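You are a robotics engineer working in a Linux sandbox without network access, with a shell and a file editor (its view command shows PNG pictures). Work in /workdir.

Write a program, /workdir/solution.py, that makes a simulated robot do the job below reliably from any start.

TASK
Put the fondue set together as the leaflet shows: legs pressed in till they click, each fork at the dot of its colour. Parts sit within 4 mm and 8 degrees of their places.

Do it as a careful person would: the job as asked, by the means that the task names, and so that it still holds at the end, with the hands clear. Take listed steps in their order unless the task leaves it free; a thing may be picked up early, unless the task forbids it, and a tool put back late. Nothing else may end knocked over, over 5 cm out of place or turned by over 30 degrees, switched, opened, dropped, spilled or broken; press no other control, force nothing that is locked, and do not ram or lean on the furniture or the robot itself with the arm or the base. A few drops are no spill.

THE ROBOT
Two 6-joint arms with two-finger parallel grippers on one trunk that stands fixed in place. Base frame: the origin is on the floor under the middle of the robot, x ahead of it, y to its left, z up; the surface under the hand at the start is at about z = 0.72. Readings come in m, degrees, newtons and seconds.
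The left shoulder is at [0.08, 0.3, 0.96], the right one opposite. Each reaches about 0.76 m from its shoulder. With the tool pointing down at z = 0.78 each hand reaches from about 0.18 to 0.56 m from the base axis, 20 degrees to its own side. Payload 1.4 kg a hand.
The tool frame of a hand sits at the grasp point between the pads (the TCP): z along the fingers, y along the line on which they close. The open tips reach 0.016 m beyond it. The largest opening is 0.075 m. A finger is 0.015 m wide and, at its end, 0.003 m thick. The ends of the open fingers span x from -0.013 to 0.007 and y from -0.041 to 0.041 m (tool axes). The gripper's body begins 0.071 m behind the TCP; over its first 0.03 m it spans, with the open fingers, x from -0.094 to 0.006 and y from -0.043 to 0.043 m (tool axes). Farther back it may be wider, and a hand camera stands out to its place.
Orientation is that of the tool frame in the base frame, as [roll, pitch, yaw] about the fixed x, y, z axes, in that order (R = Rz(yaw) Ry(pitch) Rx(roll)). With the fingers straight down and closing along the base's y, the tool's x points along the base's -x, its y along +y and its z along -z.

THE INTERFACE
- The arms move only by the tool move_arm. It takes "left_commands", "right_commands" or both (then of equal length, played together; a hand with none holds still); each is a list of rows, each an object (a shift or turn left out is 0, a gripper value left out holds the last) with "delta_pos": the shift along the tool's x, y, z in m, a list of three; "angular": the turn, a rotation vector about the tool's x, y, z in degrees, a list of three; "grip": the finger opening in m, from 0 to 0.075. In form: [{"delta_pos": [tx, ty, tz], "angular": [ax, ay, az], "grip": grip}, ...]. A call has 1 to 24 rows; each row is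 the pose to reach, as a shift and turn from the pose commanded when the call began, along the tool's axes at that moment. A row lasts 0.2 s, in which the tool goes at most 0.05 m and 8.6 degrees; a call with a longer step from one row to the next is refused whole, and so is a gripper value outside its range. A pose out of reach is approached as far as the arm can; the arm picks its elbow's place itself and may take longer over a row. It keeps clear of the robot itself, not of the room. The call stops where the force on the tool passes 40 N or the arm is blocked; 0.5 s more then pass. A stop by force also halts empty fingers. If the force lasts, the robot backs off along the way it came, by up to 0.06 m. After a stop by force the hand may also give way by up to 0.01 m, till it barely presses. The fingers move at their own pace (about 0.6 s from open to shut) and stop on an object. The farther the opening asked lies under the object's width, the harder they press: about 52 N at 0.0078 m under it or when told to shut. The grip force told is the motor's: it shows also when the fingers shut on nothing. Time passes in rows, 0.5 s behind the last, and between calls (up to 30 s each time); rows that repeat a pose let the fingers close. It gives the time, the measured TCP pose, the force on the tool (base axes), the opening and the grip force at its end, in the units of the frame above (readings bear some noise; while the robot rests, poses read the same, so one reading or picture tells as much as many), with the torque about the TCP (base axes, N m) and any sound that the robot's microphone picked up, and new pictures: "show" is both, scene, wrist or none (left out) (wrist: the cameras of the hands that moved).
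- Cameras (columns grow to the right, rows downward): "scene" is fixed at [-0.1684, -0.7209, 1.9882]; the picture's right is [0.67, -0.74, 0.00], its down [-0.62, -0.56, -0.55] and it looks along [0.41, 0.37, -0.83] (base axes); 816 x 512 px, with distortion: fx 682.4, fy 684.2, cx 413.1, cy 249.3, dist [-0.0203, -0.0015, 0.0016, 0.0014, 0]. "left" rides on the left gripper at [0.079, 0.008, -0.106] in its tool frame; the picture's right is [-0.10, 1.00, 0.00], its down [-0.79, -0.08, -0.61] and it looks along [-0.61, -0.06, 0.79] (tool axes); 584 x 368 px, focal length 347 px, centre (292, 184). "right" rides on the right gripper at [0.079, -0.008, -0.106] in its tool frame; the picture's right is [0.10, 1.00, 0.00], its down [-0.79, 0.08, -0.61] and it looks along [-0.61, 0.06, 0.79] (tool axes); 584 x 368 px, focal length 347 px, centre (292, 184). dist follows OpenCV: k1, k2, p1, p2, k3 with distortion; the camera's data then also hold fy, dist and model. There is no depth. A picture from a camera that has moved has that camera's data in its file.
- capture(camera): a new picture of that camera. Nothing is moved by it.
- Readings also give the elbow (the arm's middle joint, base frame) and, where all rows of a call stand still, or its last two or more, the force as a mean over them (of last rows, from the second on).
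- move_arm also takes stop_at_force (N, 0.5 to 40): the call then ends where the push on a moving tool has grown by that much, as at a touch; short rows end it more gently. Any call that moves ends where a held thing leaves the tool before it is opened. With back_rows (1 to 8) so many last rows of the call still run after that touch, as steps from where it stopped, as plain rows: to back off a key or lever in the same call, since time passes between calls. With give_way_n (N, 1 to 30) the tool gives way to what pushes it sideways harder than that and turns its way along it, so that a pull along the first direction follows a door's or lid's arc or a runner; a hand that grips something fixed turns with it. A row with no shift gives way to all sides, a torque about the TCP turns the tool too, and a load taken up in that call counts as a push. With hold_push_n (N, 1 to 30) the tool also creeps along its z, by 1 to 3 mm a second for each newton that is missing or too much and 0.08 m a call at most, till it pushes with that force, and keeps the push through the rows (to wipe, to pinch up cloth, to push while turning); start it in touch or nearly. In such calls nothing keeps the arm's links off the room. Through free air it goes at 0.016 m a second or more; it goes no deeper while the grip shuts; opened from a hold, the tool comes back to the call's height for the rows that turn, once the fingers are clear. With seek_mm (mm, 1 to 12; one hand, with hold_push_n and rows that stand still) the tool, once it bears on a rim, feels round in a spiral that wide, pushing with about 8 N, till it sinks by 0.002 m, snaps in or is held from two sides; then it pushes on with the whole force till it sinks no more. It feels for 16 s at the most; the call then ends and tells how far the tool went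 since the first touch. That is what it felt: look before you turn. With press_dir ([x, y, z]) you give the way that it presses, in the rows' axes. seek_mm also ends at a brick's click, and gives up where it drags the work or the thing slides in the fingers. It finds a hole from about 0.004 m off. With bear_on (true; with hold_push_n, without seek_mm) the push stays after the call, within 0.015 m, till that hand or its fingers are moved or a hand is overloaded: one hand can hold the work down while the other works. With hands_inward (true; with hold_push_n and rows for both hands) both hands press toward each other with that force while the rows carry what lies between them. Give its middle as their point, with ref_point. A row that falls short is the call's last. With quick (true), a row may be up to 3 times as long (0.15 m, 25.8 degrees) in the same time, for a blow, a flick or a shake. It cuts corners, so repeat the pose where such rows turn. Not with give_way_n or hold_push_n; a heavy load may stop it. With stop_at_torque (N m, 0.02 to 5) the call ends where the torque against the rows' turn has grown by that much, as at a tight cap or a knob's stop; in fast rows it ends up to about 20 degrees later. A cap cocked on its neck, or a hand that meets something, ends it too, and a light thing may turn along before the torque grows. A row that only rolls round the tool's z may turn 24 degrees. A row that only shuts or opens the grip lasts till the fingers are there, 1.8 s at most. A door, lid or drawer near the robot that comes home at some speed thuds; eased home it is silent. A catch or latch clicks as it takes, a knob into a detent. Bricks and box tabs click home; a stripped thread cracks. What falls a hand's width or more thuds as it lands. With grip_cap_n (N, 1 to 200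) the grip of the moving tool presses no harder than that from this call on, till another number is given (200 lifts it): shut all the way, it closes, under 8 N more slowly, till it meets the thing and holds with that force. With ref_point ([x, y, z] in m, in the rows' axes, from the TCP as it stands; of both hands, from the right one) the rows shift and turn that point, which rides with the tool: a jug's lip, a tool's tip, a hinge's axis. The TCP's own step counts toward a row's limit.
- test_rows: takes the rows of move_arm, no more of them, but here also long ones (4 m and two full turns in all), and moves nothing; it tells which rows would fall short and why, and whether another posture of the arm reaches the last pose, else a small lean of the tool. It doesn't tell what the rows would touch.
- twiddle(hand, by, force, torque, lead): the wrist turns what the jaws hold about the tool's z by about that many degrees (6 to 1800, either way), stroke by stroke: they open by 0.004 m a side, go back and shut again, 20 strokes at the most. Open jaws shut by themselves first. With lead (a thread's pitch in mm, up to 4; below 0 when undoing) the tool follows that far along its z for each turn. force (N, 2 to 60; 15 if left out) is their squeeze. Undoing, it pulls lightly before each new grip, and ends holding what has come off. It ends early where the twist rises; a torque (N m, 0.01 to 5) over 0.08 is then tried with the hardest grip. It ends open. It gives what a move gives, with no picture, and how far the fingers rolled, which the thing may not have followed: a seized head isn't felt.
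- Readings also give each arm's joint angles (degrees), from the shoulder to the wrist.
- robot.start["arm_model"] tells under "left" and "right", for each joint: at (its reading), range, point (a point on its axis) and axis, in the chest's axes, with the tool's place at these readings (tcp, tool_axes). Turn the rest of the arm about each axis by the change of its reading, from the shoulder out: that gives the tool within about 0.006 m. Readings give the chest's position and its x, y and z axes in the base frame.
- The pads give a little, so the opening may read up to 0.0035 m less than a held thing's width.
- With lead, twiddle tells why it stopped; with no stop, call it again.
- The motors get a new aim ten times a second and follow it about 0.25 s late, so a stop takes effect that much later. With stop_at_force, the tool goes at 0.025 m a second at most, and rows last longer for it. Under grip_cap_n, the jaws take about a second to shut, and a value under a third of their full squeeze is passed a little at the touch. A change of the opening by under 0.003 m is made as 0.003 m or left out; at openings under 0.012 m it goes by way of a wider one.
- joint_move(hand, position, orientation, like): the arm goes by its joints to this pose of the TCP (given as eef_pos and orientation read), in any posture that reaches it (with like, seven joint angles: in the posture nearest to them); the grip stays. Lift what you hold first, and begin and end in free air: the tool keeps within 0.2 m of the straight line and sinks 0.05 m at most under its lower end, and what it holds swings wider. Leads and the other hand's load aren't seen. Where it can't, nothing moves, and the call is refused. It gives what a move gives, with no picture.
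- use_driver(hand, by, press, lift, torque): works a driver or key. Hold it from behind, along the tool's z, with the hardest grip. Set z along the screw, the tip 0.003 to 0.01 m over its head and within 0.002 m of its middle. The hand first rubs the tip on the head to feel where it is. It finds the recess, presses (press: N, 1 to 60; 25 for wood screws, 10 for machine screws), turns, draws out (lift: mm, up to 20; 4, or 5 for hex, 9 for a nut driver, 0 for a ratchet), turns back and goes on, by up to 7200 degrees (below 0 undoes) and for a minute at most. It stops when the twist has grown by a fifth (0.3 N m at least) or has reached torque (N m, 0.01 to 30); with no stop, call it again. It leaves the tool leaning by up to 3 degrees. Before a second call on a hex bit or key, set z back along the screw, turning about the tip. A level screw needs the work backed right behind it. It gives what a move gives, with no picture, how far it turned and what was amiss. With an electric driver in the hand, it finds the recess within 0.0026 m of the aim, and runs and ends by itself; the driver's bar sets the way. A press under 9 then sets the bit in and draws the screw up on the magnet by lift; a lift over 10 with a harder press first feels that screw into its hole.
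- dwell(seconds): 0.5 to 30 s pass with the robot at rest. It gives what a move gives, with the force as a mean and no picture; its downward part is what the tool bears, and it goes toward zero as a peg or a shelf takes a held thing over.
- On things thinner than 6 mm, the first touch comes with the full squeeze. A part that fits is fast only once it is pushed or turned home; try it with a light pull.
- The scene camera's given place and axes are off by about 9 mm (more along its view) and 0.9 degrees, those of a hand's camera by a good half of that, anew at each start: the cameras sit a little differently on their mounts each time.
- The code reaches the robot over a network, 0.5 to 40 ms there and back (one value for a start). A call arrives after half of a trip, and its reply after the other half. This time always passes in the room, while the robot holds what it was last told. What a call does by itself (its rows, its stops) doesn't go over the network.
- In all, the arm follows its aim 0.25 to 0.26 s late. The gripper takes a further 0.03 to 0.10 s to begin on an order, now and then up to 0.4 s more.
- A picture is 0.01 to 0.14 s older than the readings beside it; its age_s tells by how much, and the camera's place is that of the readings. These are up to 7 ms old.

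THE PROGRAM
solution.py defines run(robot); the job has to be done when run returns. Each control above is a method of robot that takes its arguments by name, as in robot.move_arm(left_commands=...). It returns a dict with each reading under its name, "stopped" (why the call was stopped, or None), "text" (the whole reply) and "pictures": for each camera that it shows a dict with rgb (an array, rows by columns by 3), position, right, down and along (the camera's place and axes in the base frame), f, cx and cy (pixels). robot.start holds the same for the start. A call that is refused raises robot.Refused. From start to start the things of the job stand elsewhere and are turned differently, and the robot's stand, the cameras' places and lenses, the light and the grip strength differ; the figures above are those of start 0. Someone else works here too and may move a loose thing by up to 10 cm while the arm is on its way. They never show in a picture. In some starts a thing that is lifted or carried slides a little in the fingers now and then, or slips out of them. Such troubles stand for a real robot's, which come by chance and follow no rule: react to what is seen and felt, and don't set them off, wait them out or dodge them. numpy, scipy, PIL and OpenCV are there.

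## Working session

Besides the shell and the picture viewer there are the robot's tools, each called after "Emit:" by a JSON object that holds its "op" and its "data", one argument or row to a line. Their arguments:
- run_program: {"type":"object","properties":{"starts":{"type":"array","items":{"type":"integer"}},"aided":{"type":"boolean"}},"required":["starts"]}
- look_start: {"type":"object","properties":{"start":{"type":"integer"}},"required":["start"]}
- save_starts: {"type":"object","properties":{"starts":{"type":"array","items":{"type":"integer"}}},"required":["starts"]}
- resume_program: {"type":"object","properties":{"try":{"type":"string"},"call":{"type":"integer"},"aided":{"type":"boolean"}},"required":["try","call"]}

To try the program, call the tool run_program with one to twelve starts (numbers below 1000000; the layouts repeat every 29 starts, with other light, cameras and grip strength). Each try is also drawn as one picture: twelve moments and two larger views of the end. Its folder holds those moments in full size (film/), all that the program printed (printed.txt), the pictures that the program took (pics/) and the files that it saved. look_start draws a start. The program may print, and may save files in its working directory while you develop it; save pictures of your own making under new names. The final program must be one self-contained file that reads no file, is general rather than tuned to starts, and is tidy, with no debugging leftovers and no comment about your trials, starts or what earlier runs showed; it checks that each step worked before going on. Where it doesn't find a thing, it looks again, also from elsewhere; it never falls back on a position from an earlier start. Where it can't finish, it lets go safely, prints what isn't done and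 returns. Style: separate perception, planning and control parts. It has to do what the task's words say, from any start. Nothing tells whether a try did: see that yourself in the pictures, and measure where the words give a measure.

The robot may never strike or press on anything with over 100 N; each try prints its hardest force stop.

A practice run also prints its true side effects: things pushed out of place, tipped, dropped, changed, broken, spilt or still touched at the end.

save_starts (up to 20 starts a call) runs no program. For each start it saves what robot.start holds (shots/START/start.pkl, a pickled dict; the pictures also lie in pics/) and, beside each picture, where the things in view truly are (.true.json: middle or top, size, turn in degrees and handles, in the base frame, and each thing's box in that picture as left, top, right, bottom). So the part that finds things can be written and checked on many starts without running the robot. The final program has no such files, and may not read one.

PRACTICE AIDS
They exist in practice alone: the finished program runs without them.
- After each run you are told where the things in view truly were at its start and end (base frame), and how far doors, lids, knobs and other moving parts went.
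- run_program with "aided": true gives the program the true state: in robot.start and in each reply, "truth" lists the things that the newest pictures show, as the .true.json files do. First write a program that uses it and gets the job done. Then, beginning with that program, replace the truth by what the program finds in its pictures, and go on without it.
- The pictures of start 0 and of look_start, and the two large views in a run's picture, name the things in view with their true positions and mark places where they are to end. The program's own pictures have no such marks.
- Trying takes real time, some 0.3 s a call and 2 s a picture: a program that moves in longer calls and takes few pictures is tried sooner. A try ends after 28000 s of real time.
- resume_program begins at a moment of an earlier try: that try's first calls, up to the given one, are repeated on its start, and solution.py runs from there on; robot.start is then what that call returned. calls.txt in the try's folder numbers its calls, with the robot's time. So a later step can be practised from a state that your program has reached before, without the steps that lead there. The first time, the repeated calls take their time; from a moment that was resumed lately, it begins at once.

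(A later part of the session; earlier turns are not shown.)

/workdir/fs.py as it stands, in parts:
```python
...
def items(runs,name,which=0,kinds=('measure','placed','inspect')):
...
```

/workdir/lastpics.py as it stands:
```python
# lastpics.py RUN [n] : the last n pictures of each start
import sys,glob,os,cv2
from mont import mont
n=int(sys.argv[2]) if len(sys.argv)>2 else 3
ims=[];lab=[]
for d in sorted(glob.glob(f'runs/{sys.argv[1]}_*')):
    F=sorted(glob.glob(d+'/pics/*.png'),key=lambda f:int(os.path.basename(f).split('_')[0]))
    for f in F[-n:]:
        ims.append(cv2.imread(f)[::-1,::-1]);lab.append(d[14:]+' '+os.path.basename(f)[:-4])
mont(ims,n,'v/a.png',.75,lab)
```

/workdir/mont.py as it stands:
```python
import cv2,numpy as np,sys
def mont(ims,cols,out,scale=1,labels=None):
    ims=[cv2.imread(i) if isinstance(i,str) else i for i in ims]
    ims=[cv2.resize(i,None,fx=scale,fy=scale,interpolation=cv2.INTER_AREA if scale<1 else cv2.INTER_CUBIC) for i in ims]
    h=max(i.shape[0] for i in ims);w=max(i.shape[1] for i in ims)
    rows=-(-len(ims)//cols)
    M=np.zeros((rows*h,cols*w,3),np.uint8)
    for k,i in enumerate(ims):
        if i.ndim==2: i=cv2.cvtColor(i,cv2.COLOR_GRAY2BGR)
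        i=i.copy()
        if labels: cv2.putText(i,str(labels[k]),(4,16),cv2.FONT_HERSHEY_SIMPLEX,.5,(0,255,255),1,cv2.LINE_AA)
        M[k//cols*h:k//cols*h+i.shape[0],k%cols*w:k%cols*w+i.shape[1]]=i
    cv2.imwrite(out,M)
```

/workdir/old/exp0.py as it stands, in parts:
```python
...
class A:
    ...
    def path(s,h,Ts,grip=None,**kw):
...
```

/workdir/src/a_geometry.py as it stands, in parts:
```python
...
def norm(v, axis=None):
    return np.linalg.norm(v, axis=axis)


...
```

View /workdir/v/a.png

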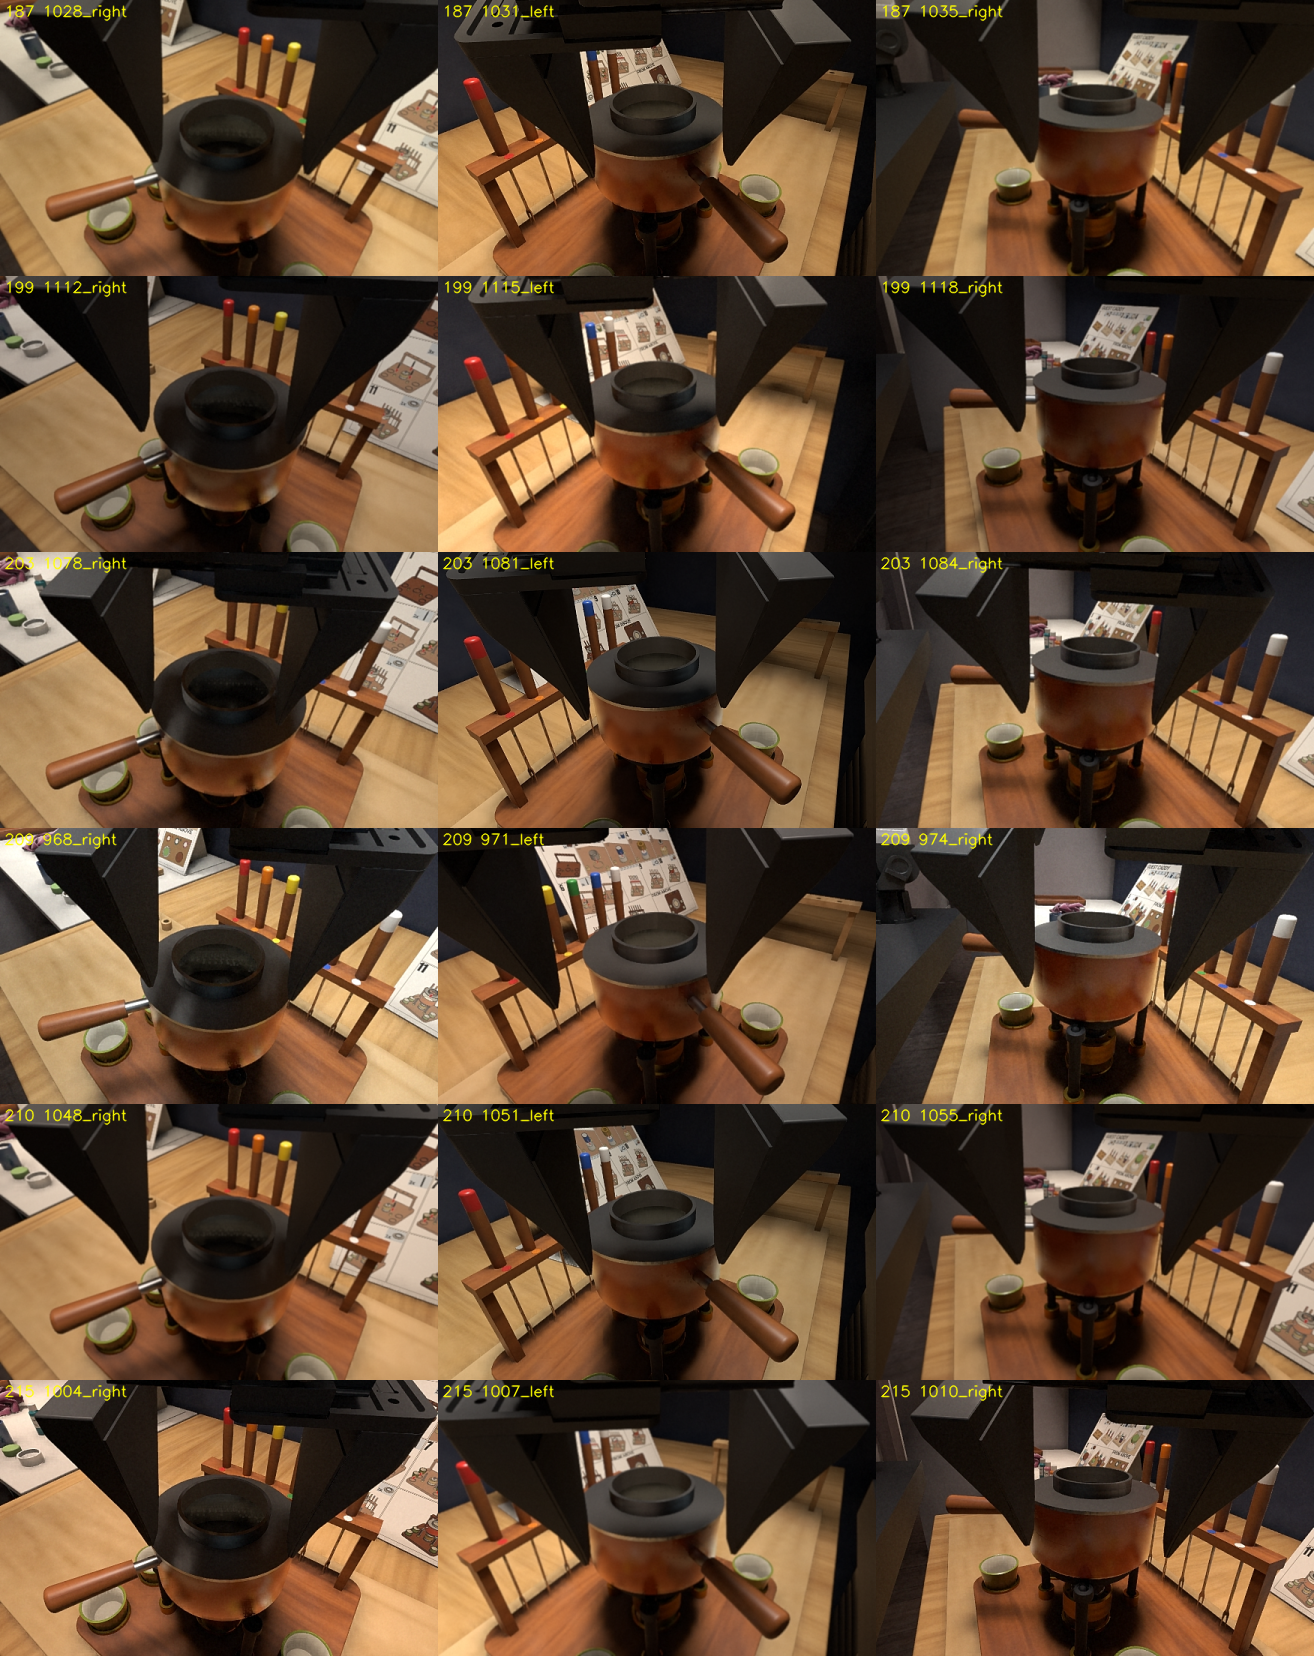

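Emit:
{"op": "run_program", "data": {
  "starts": [220,222,224,226,231,213]
}}

```text
start 220: the program ran to its end; ended at 1350 s after 922 calls; force stops 0; side effects: none; picture: runs/036_start220/film.png
truly, at the start (base frame, m): fondue base middle [0.435, -0.11, 0.799], turned -90.0 degrees; fondue burner middle [0.608, -0.306, 0.744], turned 147.0 degrees; fuel tin middle [0.3, -0.31, 0.747], turned -90.0 degrees; burner cover middle [0.47, -0.31, 0.742], turned -90.0 degrees; flame snuffer middle [0.38, -0.31, 0.742], turned -90.0 degrees; pot ring middle [0.342, -0.425, 0.736], turned -90.0 degrees; fondue pot middle [0.403, 0.296, 0.767], turned 127.0 degrees; splash guard middle [0.52, -0.43, 0.741], turned -90.0 degrees; sauce cup middle [0.272, 0.091, 0.746], turned 165.0 degrees; sauce cup middle [0.365, 0.105, 0.746], turned 171.0 degrees; sauce cup middle [0.492, 0.129, 0.746], turned 179.0 degrees; sauce cup middle [0.667, -0.051, 0.737], turned -33.0 degrees; red fondue fork middle [0.413, -0.537, 0.835], turned -90.0 degrees; orange fondue fork middle [0.305, -0.537, 0.835], turned -90.0 degrees; yellow fondue fork middle [0.485, -0.537, 0.835], turned -90.0 degrees; green fondue fork middle [0.341, -0.537, 0.835], turned -90.0 degrees
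truly, at the end (base frame, m): fondue base middle [0.436, -0.11, 0.799], turned -90.0 degrees; fondue burner middle [0.418, -0.11, 0.762], turned -180.0 degrees; burner cover middle [0.418, -0.109, 0.782], turned -60.0 degrees; pot ring middle [0.431, -0.109, 0.839], turned -90.0 degrees; fondue pot middle [0.38, -0.093, 0.876], turned -115.0 degrees; splash guard middle [0.418, -0.11, 0.92], turned -49.0 degrees; sauce cup middle [0.417, -0.224, 0.764], turned 135.0 degrees; sauce cup middle [0.332, -0.223, 0.765], turned 101.0 degrees; sauce cup middle [0.415, 0.001, 0.764], turned 168.0 degrees; sauce cup middle [0.33, 0.003, 0.764], turned -45.0 degrees; red fondue fork middle [0.559, -0.02, 0.853], turned 20.0 degrees; orange fondue fork middle [0.558, -0.056, 0.853], turned -20.0 degrees; yellow fondue fork middle [0.559, -0.092, 0.853], turned 10.0 degrees; green fondue fork middle [0.559, -0.128, 0.853], turned -32.0 degrees; blue fondue fork middle [0.558, -0.164, 0.853], turned -48.0 degrees; white fondue fork middle [0.559, -0.2, 0.853], turned -41.0 degrees
The fondue set is put together.

start 222: the program ran to its end; ended at 1853 s after 1252 calls; force stops 0; side effects: none; picture: runs/036_start222/film.png
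truly, at the start (base frame, m): fondue base middle [0.475, -0.1, 0.799], turned -90.0 degrees; fondue burner middle [0.714, -0.087, 0.735], turned 90.0 degrees; fuel tin middle [0.436, -0.587, 0.738], turned 25.0 degrees; burner cover middle [0.509, -0.301, 0.742], turned -90.0 degrees; flame snuffer middle [0.419, -0.3, 0.742], turned -90.0 degrees; pot ring middle [0.344, -0.414, 0.736], turned 174.0 degrees; fondue pot middle [0.419, 0.265, 0.767], turned 90.0 degrees; splash guard middle [0.558, -0.421, 0.741], turned -90.0 degrees; sauce cup middle [0.315, 0.102, 0.746], turned -69.0 degrees; sauce cup middle [0.469, 0.099, 0.746], turned 92.0 degrees; sauce cup middle [0.561, 0.1, 0.746], turned 41.0 degrees; sauce cup middle [0.677, 0.067, 0.742], turned 161.0 degrees; red fondue fork middle [0.451, -0.527, 0.835], turned -90.0 degrees; orange fondue fork middle [0.343, -0.527, 0.835], turned -90.0 degrees; yellow fondue fork middle [0.523, -0.528, 0.835], turned -90.0 degrees; green fondue fork middle [0.379, -0.527, 0.835], turned -90.0 degrees
truly, at the end (base frame, m): fondue base middle [0.463, -0.105, 0.799], turned -91.0 degrees; fondue burner middle [0.447, -0.106, 0.762], turned 99.0 degrees; burner cover middle [0.447, -0.105, 0.782], turned -60.0 degrees; pot ring middle [0.44, -0.115, 0.839], turned 150.0 degrees; fondue pot middle [0.41, -0.086, 0.876], turned -116.0 degrees; splash guard middle [0.449, -0.105, 0.92], turned -50.0 degrees; sauce cup middle [0.444, -0.218, 0.765], turned -102.0 degrees; sauce cup middle [0.357, -0.216, 0.764], turned 70.0 degrees; sauce cup middle [0.445, 0.006, 0.764], turned 12.0 degrees; sauce cup middle [0.36, 0.009, 0.764], turned 138.0 degrees; red fondue fork middle [0.588, -0.016, 0.853], turned 19.0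 degrees; orange fondue fork middle [0.588, -0.052, 0.853], turned -21.0 degrees; yellow fondue fork middle [0.587, -0.089, 0.853], turned 10.0 degrees; green fondue fork middle [0.587, -0.125, 0.853], turned -32.0 degrees; blue fondue fork middle [0.586, -0.16, 0.853], turned -52.0 degrees; white fondue fork middle [0.586, -0.197, 0.853], turned -48.0 degrees
Trying again: the tin is not where it was.
The fondue set is put together.

start 224: the program ran to its end; ended at 2213 s after 1689 calls; force stops 0; side effects: none; picture: runs/036_start224/film.png
truly, at the start (base frame, m): fondue base middle [0.43, -0.092, 0.799], turned -90.0 degrees; fondue burner middle [0.588, -0.299, 0.744], turned 92.0 degrees; fuel tin middle [0.296, -0.293, 0.747], turned -90.0 degrees; burner cover middle [0.466, -0.292, 0.742], turned -90.0 degrees; flame snuffer middle [0.237, -0.163, 0.737], turned 161.0 degrees; pot ring middle [0.339, -0.407, 0.736], turned -90.0 degrees; fondue pot middle [0.395, 0.293, 0.767], turned 80.0 degrees; splash guard middle [0.545, -0.427, 0.741], turned -1.0 degrees; sauce cup middle [0.276, 0.122, 0.746], turned 72.0 degrees; sauce cup middle [0.422, 0.126, 0.746], turned 20.0 degrees; sauce cup middle [0.664, -0.064, 0.737], turned 120.0 degrees; sauce cup middle [0.731, 0.208, 0.737], turned -81.0 degrees; red fondue fork middle [0.41, -0.519, 0.835], turned -90.0 degrees; orange fondue fork middle [0.302, -0.52, 0.835], turned -90.0 degrees; yellow fondue fork middle [0.482, -0.519, 0.835], turned -90.0 degrees; green fondue fork middle [0.338, -0.519, 0.835], turned -90.0 degrees
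truly, at the end (base frame, m): fondue base middle [0.431, -0.092, 0.799], turned -90.0 degrees; fondue burner middle [0.414, -0.092, 0.762], turned 124.0 degrees; burner cover middle [0.415, -0.093, 0.782], turned -57.0 degrees; pot ring middle [0.426, -0.091, 0.839], turned -89.0 degrees; fondue pot middle [0.376, -0.075, 0.876], turned -114.0 degrees; splash guard middle [0.414, -0.092, 0.92], turned 39.0 degrees; sauce cup middle [0.413, -0.205, 0.764], turned 42.0 degrees; sauce cup middle [0.411, 0.021, 0.764], turned 11.0 degrees; sauce cup middle [0.324, 0.022, 0.764], turned 100.0 degrees; sauce cup middle [0.328, -0.206, 0.764], turned -135.0 degrees; red fondue fork middle [0.553, -0.001, 0.853], turned 20.0 degrees; orange fondue fork middle [0.554, -0.037, 0.853], turned -17.0 degrees; yellow fondue fork middle [0.554, -0.073, 0.853], turned 10.0 degrees; green fondue fork middle [0.555, -0.109, 0.853], turned -39.0 degrees; blue fondue fork middle [0.555, -0.145, 0.853], turned -53.0 degrees; white fondue fork middle [0.555, -0.181, 0.853], turned -35.0 degrees
Trying again: the cover slipped out of the fingers.
Trying again: the fingers do not get to the cup.
Trying again: the fork does not go into its place.
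Trying again: the fork does not go into its place.
Trying again: the guard slipped out of the fingers.
The fondue set is put together.

start 226: the program ran to its end; ended at 1535 s after 1046 calls; force stops 0; side effects: none; picture: runs/036_start226/film.png
truly, at the start (base frame, m): fondue base middle [0.449, -0.095, 0.799], turned -174.0 degrees; fondue burner middle [0.681, -0.256, 0.741], turned -120.0 degrees; fuel tin middle [0.35, -0.31, 0.747], turned -90.0 degrees; burner cover middle [0.52, -0.31, 0.742], turned -90.0 degrees; flame snuffer middle [0.43, -0.31, 0.742], turned -90.0 degrees; pot ring middle [0.392, -0.425, 0.736], turned -90.0 degrees; fondue pot middle [0.497, 0.322, 0.767], turned 176.0 degrees; splash guard middle [0.57, -0.43, 0.741], turned -90.0 degrees; sauce cup middle [0.339, 0.265, 0.746], turned -153.0 degrees; sauce cup middle [0.495, 0.124, 0.746], turned 55.0 degrees; sauce cup middle [0.779, 0.167, 0.737], turned 173.0 degrees; sauce cup middle [0.636, 0.139, 0.746], turned 84.0 degrees; red fondue fork middle [0.463, -0.537, 0.835], turned -90.0 degrees; orange fondue fork middle [0.355, -0.537, 0.835], turned -90.0 degrees; yellow fondue fork middle [0.535, -0.537, 0.835], turned -90.0 degrees; green fondue fork middle [0.391, -0.537, 0.835], turned -90.0 degrees
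truly, at the end (base frame, m): fondue base middle [0.45, -0.096, 0.799], turned -174.0 degrees; fondue burner middle [0.449, -0.077, 0.762], turned -95.0 degrees; burner cover middle [0.45, -0.078, 0.782], turned -63.0 degrees; pot ring middle [0.458, -0.07, 0.839], turned -53.0 degrees; fondue pot middle [0.461, -0.038, 0.876], turned 162.0 degrees; splash guard middle [0.448, -0.078, 0.92], turned -39.0 degrees; sauce cup middle [0.336, -0.09, 0.764], turned 163.0 degrees; sauce cup middle [0.56, -0.064, 0.764], turned -8.0 degrees; sauce cup middle [0.551, 0.021, 0.764], turned 143.0 degrees; sauce cup middle [0.326, -0.005, 0.764], turned 51.0 degrees; red fondue fork middle [0.554, -0.207, 0.853], turned -3.0 degrees; orange fondue fork middle [0.518, -0.211, 0.853], turned -43.0 degrees; yellow fondue fork middle [0.482, -0.215, 0.853], turned -3.0 degrees; green fondue fork middle [0.446, -0.22, 0.853], turned -43.0 degrees; blue fondue fork middle [0.411, -0.224, 0.853], turned -44.0 degrees; white fondue fork middle [0.374, -0.229, 0.853], turned -44.0 degrees
The fondue set is put together.

start 231: the program ran to its end; ended at 1598 s after 1093 calls; force stops 0; side effects: none; picture: runs/036_start231/film.png
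truly, at the start (base frame, m): fondue base middle [0.485, -0.06, 0.799], turned -90.0 degrees; fondue burner middle [0.682, -0.214, 0.74], turned -25.0 degrees; fuel tin middle [0.318, -0.255, 0.747], turned 156.0 degrees; burner cover middle [0.52, -0.26, 0.742], turned -90.0 degrees; flame snuffer middle [0.393, -0.262, 0.742], turned -58.0 degrees; pot ring middle [0.36, -0.399, 0.736], turned 179.0 degrees; fondue pot middle [0.346, 0.329, 0.767], turned 0.0 degrees; splash guard middle [0.57, -0.38, 0.741], turned -90.0 degrees; sauce cup middle [0.5, 0.291, 0.746], turned -32.0 degrees; sauce cup middle [0.48, 0.167, 0.746], turned 133.0 degrees; sauce cup middle [0.679, -0.087, 0.743], turned -15.0 degrees; sauce cup middle [0.66, 0.212, 0.746], turned -5.0 degrees; red fondue fork middle [0.463, -0.487, 0.835], turned -90.0 degrees; orange fondue fork middle [0.355, -0.487, 0.835], turned -90.0 degrees; yellow fondue fork middle [0.535, -0.487, 0.835], turned -90.0 degrees; green fondue fork middle [0.391, -0.487, 0.835], turned -90.0 degrees
truly, at the end (base frame, m): fondue base middle [0.48, -0.049, 0.799], turned -88.0 degrees; fondue burner middle [0.463, -0.049, 0.762], turned -5.0 degrees; burner cover middle [0.463, -0.048, 0.782], turned -58.0 degrees; pot ring middle [0.474, -0.049, 0.839], turned -88.0 degrees; fondue pot middle [0.424, -0.033, 0.876], turned -113.0 degrees; splash guard middle [0.462, -0.048, 0.92], turned -48.0 degrees; sauce cup middle [0.456, 0.062, 0.764], turned -59.0 degrees; sauce cup middle [0.465, -0.163, 0.764], turned -22.0 degrees; sauce cup middle [0.38, -0.167, 0.764], turned -46.0 degrees; red fondue fork middle [0.6, 0.046, 0.853], turned 22.0 degrees; orange fondue fork middle [0.601, 0.01, 0.853], turned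 -26.0 degrees; yellow fondue fork middle [0.602, -0.026, 0.853], turned 22.0 degrees; green fondue fork middle [0.604, -0.062, 0.853], turned -38.0 degrees; blue fondue fork middle [0.605, -0.098, 0.853], turned -20.0 degrees; white fondue fork middle [0.606, -0.134, 0.853], turned -38.0 degrees; stand leg middle [0.43, -0.11, 0.796], turned -148.0 degrees
Trying again: the burner is not where it was.
Trying again: the burner is not where it was.
Trying again: the cup is not where it was.
The fondue set is put together.

start 213: the program ran to its end; ended at 1487 s after 993 calls; force stops 0; side effects: none; picture: runs/036_start213/film.png
truly, at the start (base frame, m): fondue base middle [0.435, -0.11, 0.799], turned -90.0 degrees; fondue burner middle [0.646, -0.036, 0.735], turned 86.0 degrees; fuel tin middle [0.237, -0.268, 0.743], turned 62.0 degrees; burner cover middle [0.47, -0.31, 0.742], turned -90.0 degrees; flame snuffer middle [0.307, -0.319, 0.742], turned 94.0 degrees; pot ring middle [0.342, -0.425, 0.736], turned -90.0 degrees; fondue pot middle [0.313, 0.286, 0.767], turned 173.0 degrees; splash guard middle [0.52, -0.43, 0.741], turned -90.0 degrees; sauce cup middle [0.305, 0.115, 0.746], turned -90.0 degrees; sauce cup middle [0.43, 0.094, 0.746], turned -178.0 degrees; sauce cup middle [0.461, 0.302, 0.746], turned 160.0 degrees; sauce cup middle [0.606, 0.081, 0.746], turned 5.0 degrees; red fondue fork middle [0.413, -0.537, 0.835], turned -90.0 degrees; orange fondue fork middle [0.305, -0.537, 0.835], turned -90.0 degrees; yellow fondue fork middle [0.485, -0.537, 0.835], turned -90.0 degrees; green fondue fork middle [0.341, -0.537, 0.835], turned -90.0 degrees
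truly, at the end (base frame, m): fondue base middle [0.42, -0.113, 0.799], turned -89.0 degrees; fondue burner middle [0.402, -0.115, 0.762], turned 84.0 degrees; burner cover middle [0.403, -0.115, 0.782], turned -58.0 degrees; flame snuffer middle [0.402, -0.115, 0.803], turned 126.0 degrees; pot ring middle [0.415, -0.113, 0.839], turned -89.0 degrees; fondue pot middle [0.366, -0.095, 0.876], turned -115.0 degrees; splash guard middle [0.404, -0.113, 0.92], turned -45.0 degrees; sauce cup middle [0.403, -0.227, 0.764], turned -119.0 degrees; sauce cup middle [0.317, -0.228, 0.764], turned 152.0 degrees; sauce cup middle [0.399, -0.001, 0.764], turned 132.0 degrees; sauce cup middle [0.313, -0.002, 0.764], turned -21.0 degrees; red fondue fork middle [0.542, -0.021, 0.853], turned 20.0 degrees; orange fondue fork middle [0.543, -0.057, 0.853], turned -19.0 degrees; yellow fondue fork middle [0.543, -0.094, 0.853], turned 11.0 degrees; green fondue fork middle [0.543, -0.129, 0.853], turned -39.0 degrees; blue fondue fork middle [0.544, -0.165, 0.853], turned -49.0 degrees
The fondue set is put together.
```

```bash
cd /workdir && cmp solution.py /tmp/final_v1.py && cmp solution.py runs/036_start213/solution.py && cmp solution.py runs/035_start187/solution.py && echo same && python3 lastpics.py 036 3 && for d in runs/035_* runs/036_*; do echo "== $d"; cat $d/printed.txt; done
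```

```text
same
== runs/035_start187
Trying again: the snuffer is not where it was.
The fondue set is put together.
== runs/035_start199
Trying again: the burner cannot be put in as it sits in the fingers.
Trying again: the cup is not where it was.
The fondue set is put together.
== runs/035_start203
Trying again: the burner is not where it was.
The fondue set is put together.
== runs/035_start209
The fondue set is put together.
== runs/035_start210
Trying again: no clear way for the right arm.
Trying again: no clear way for the right arm.
Trying again: the left arm stopped on its way: out of reach.
Trying again: the fingers do not get to the cup.
The fondue set is put together.
== runs/035_start215
Trying again: the pot slipped out of the fingers.
The fondue set is put together.
== runs/036_start213
The fondue set is put together.
== runs/036_start220
The fondue set is put together.
== runs/036_start222
Trying again: the tin is not where it was.
The fondue set is put together.
== runs/036_start224
Trying again: the cover slipped out of the fingers.
Trying again: the fingers do not get to the cup.
Trying again: the fork does not go into its place.
Trying again: the fork does not go into its place.
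Trying again: the guard slipped out of the fingers.
The fondue set is put together.
== runs/036_start226
The fondue set is put together.
== runs/036_start231
Trying again: the burner is not where it was.
Trying again: the burner is not where it was.
Trying again: the cup is not where it was.
The fondue set is put together.
```

View /workdir/v/a.png

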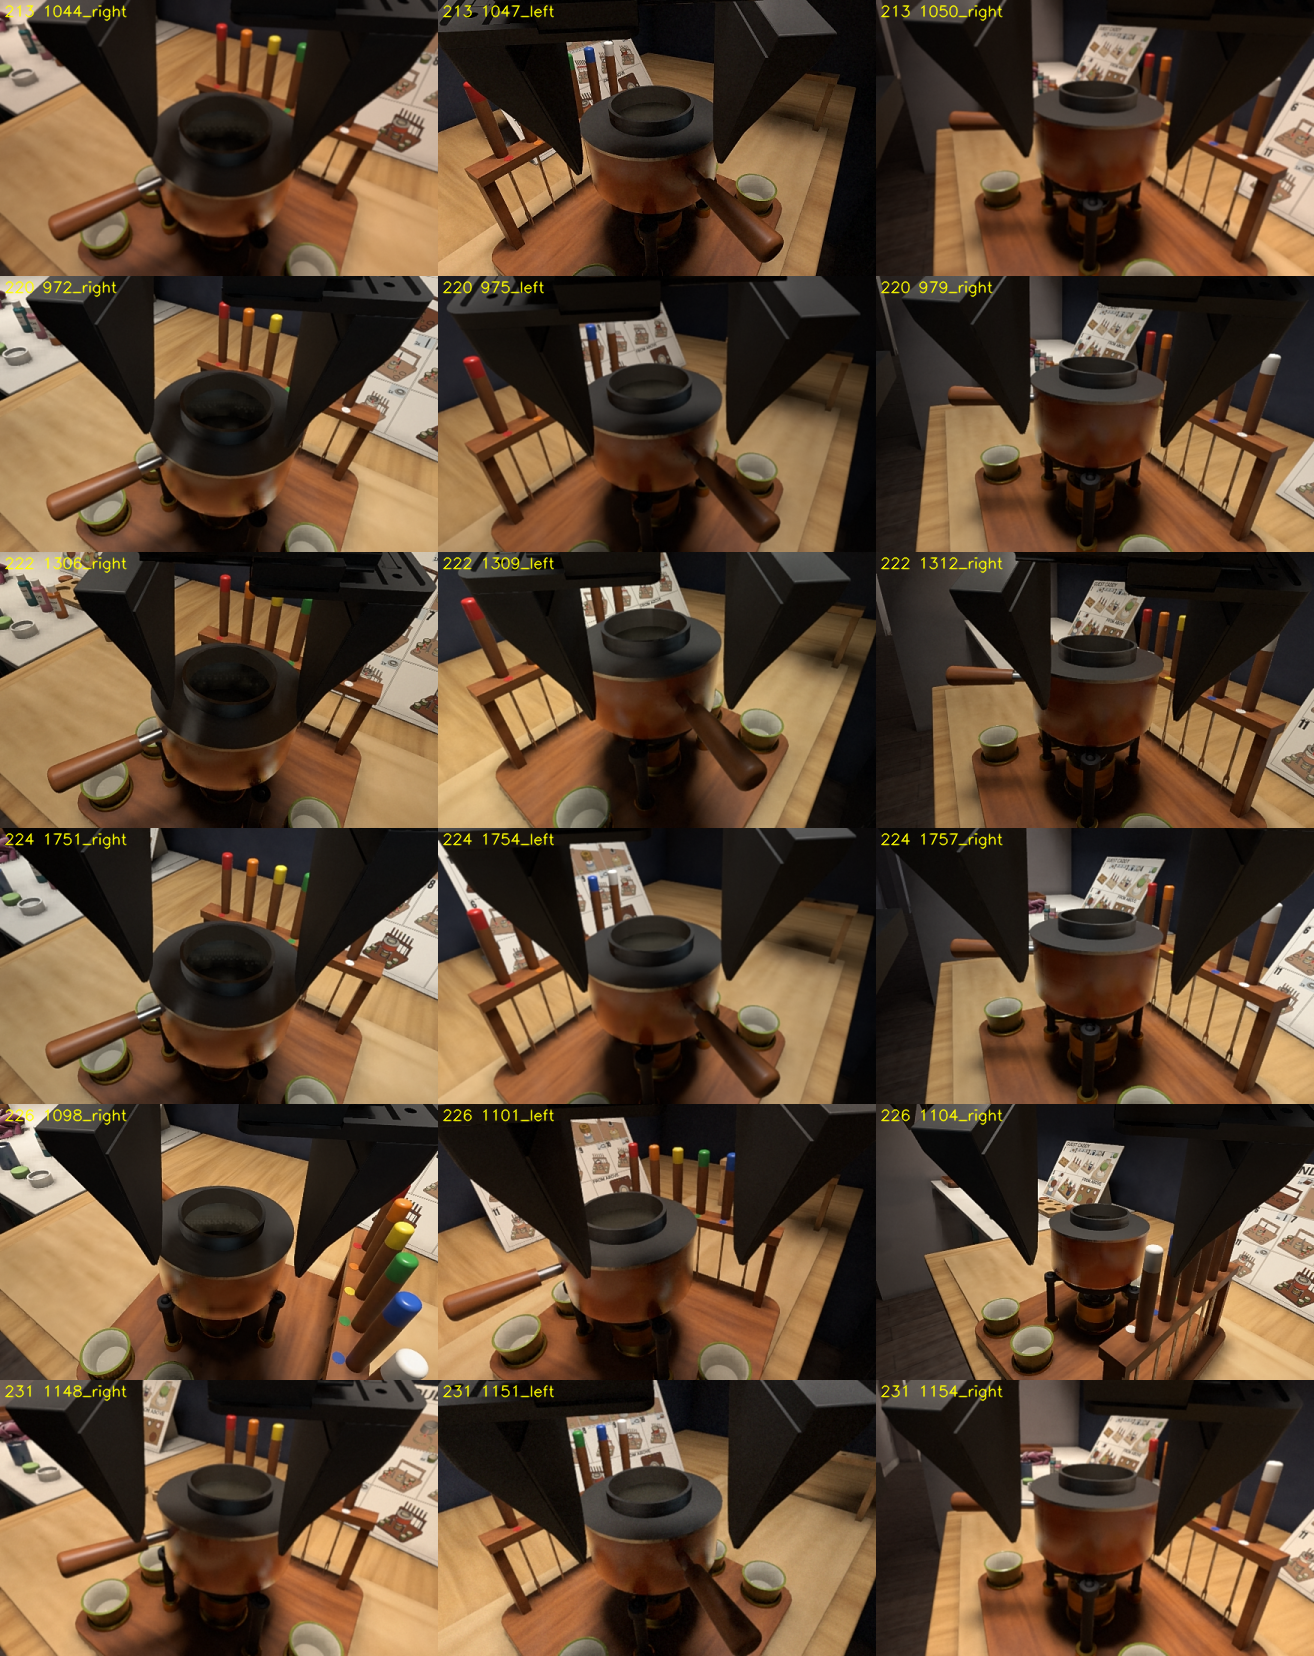

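```bash
cd /workdir && cat > /tmp/meas.py <<'E'
import numpy as np
# base(x,y,turn), burner, cover, guard, pot(x,y,turn), cups, forks  -- as told after each run
D={
187:((.386,-.06,-90),(.368,-.06),(.369,-.06),(.369,-.061),(.331,-.044,-115),[(.28,-.173),(.367,.052),(.366,-.174),(.281,.053)],[(.509,.03),(.509,-.006),(.509,-.042),(.509,-.079),(.509,-.114),(.509,-.15)]),
199:((.407,-.117,-90),(.388,-.117),(.389,-.118),(.392,-.117),(.353,-.1,-114),[(.388,-.23),(.387,-.005),(.302,-.005),(.302,-.232)],[(.531,-.027),(.531,-.063),(.531,-.099),(.531,-.135),(.53,-.172),(.531,-.207)]),
203:((.386,-.11,-90),(.368,-.109),(.37,-.109),(.369,-.112),(.33,-.095,-115),[(.367,-.224),(.281,.003),(.367,.002),(.28,-.225)],[(.509,-.021),(.509,-.056),(.509,-.092),(.509,-.129),(.509,-.164),(.509,-.2)]),
209:((.385,-.036,-89),(.367,-.037),(.368,-.037),(.367,-.036),(.328,-.019,-114),[(.368,-.148),(.283,-.151),(.364,.077)],[(.507,.057),(.508,.021),(.509,-.015),(.509,-.051),(.509,-.088),(.51,-.124)]),
210:((.386,-.11,-90),(.368,-.111),(.368,-.112),(.369,-.11),(.33,-.092,-115),[(.28,.002),(.366,-.224),(.366,.003),(.282,-.225)],[(.509,-.02),(.509,-.057),(.509,-.093),(.509,-.128),(.509,-.164),(.509,-.2)]),
215:((.386,-.11,-90),(.367,-.111),(.367,-.113),(.368,-.111),(.331,-.093,-116),[(.28,.002),(.367,-.223),(.365,.002),(.281,-.225)],[(.509,-.02),(.509,-.056),(.509,-.092),(.509,-.128),(.509,-.164),(.509,-.201)]),
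220:((.436,-.11,-90),(.418,-.11),(.418,-.109),(.418,-.11),(.38,-.093,-115),[(.417,-.224),(.332,-.223),(.415,.001),(.33,.003)],[(.559,-.02),(.558,-.056),(.559,-.092),(.559,-.128),(.558,-.164),(.559,-.2)]),
222:((.463,-.105,-91),(.447,-.106),(.447,-.105),(.449,-.105),(.41,-.086,-116),[(.444,-.218),(.357,-.216),(.445,.006),(.36,.009)],[(.588,-.016),(.588,-.052),(.587,-.089),(.587,-.125),(.586,-.16),(.586,-.197)]),
224:((.431,-.092,-90),(.414,-.092),(.415,-.093),(.414,-.092),(.376,-.075,-114),[(.413,-.205),(.411,.021),(.324,.022),(.328,-.206)],[(.553,-.001),(.554,-.037),(.554,-.073),(.555,-.109),(.555,-.145),(.555,-.181)]),
226:((.45,-.096,-174),(.449,-.077),(.45,-.078),(.448,-.078),(.461,-.038,162),[(.336,-.09),(.56,-.064),(.551,.021),(.326,-.005)],[(.554,-.207),(.518,-.211),(.482,-.215),(.446,-.22),(.411,-.224),(.374,-.229)]),
231:((.48,-.049,-88),(.463,-.049),(.463,-.048),(.462,-.048),(.424,-.033,-113),[(.456,.062),(.465,-.163),(.38,-.167)],[(.6,.046),(.601,.01),(.602,-.026),(.604,-.062),(.605,-.098),(.606,-.134)]),
213:((.42,-.113,-89),(.402,-.115),(.403,-.115),(.404,-.113),(.366,-.095,-115),[(.403,-.227),(.317,-.228),(.399,-.001),(.313,-.002)],[(.542,-.021),(.543,-.057),(.543,-.094),(.543,-.129),(.544,-.165)]),
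}
rows={}
for s,(b,bu,co,gu,pot,cups,forks) in D.items():
    a=np.radians(b[2]+90);R=np.array([[np.cos(a),np.sin(a)],[-np.sin(a),np.cos(a)]])
    L=lambda p:R@(np.array(p[:2])-b[:2])*1000
    r={'burner':L(bu),'cover':L(co),'guard':L(gu),'pot':L(pot)}
    for c in cups: l=L(c);r[f'cup{int(l[0]<-60)}{int(l[1]>0)}']=l
    for k,f in enumerate(forks): r[f'fork{k}']=L(f)
    rows[s]=r
ref={k:np.median([r[k] for r in rows.values() if k in r],0) for k in rows[187]}
ref['cover']=ref['guard']=ref['burner']
print({k:v.round(1).tolist() for k,v in ref.items()})
for s,r in rows.items():
    e={k:np.linalg.norm(v-ref[k]) for k,v in r.items()};w=sorted(e,key=e.get)[::-1][:3]
    print(s,[(k,round(e[k],1)) for k in w],'pot turn',(D[s][4][2]-D[s][0][2]+180)%360-180)
E
python3 /tmp/meas.py; python3 - <<'E'
import glob,os,cv2,numpy as np
from mont import mont
ims=[];lab=[]
for d in sorted(glob.glob('runs/03[56]_*')):
    f=sorted(glob.glob(d+'/pics/*.png'),key=lambda f:int(os.path.basename(f).split('_')[0]))[-1]
    im=cv2.imread(f)[::-1,::-1][200:368,180:410]
    ims.append((255*(im/255.)**.45).astype(np.uint8));lab.append(d[14:])
mont(ims,4,'v/a.png',1.6,lab)
E
```

```text
{'burner': [-18.0, 0.0], 'cover': [-18.0, 0.0], 'guard': [-18.0, 0.0], 'pot': [-55.2, 17.0], 'cup10': [-104.1, -113.9], 'cup01': [-20.0, 112.0], 'cup00': [-19.0, -113.4], 'cup11': [-105.4, 112.8], 'fork0': [123.0, 90.0], 'fork1': [123.0, 54.0], 'fork2': [123.0, 18.0], 'fork3': [123.0, -18.0], 'fork4': [123.0, -54.0], 'fork5': [123.0, -90.0]}
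187 [('cup10', np.float64(2.1)), ('guard', np.float64(1.4)), ('cup00', np.float64(1.2))] pot turn -25
199 [('guard', np.float64(3.0)), ('cup10', np.float64(1.4)), ('pot', np.float64(1.2))] pot turn -24
203 [('guard', np.float64(2.2)), ('cover', np.float64(2.2)), ('cup10', np.float64(2.2))] pot turn -25
209 [('pot', np.float64(1.8)), ('cup00', np.float64(1.7)), ('cup01', np.float64(1.7))] pot turn -25
210 [('cover', np.float64(2.0)), ('pot', np.float64(1.3)), ('cup00', np.float64(1.2))] pot turn -25
215 [('cover', np.float64(3.2)), ('cup10', np.float64(1.4)), ('burner', np.float64(1.4))] pot turn -26
220 [('cup01', np.float64(1.4)), ('fork4', np.float64(1.0)), ('cover', np.float64(1.0))] pot turn -25
222 [('guard', np.float64(4.0)), ('burner', np.float64(2.4)), ('pot', np.float64(2.2))] pot turn -25
224 [('cover', np.float64(2.2)), ('cup11', np.float64(2.0)), ('fork3', np.float64(1.4))] pot turn -24
226 [('fork0', np.float64(2.5)), ('fork1', np.float64(2.2)), ('fork2', np.float64(1.9))] pot turn -24
231 [('cover', np.float64(1.9)), ('guard', np.float64(1.6)), ('burner', np.float64(1.2))] pot turn -25
213 [('pot', np.float64(2.5)), ('guard', np.float64(2.0)), ('cover', np.float64(2.0))] pot turn -26
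```

View /workdir/v/a.png

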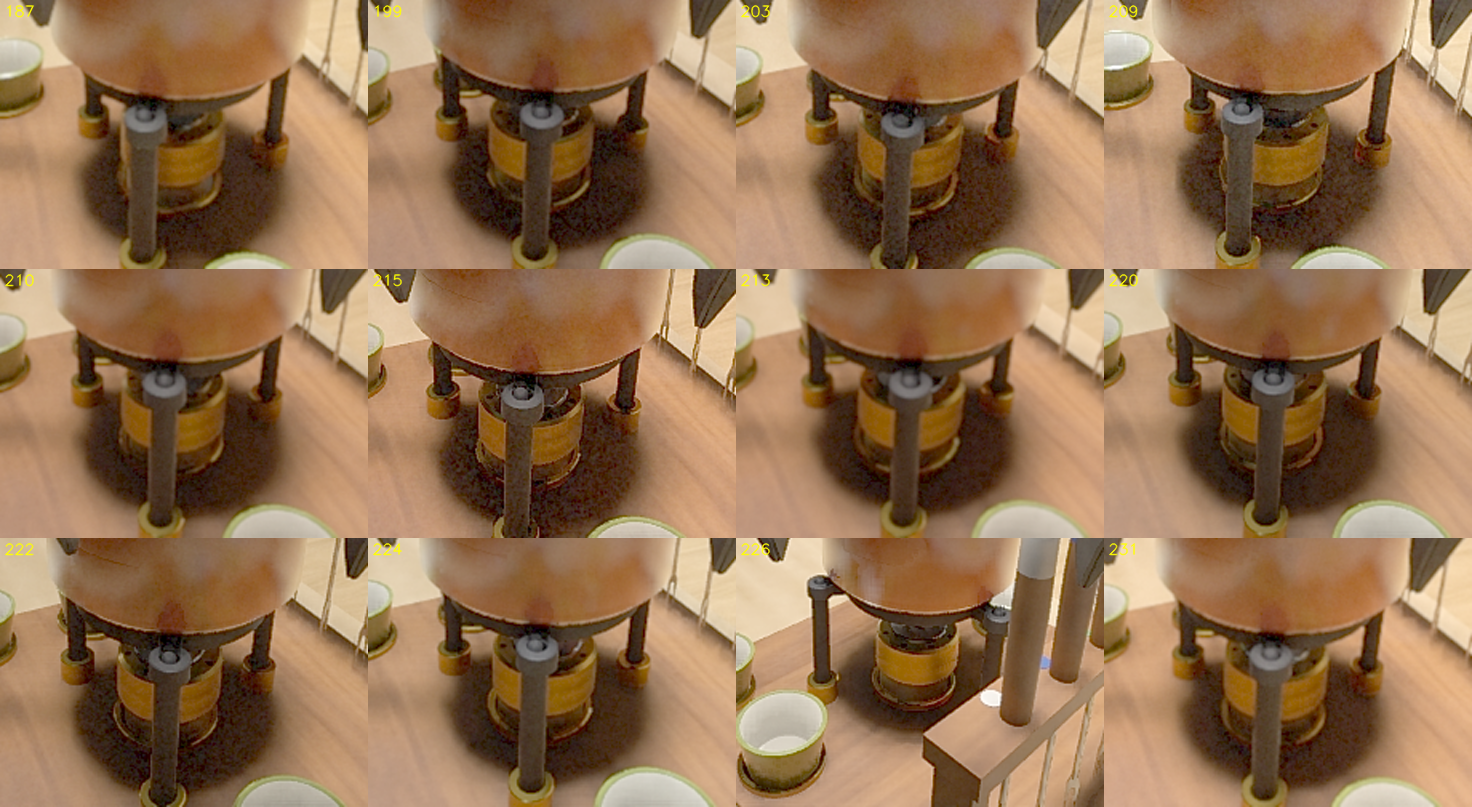

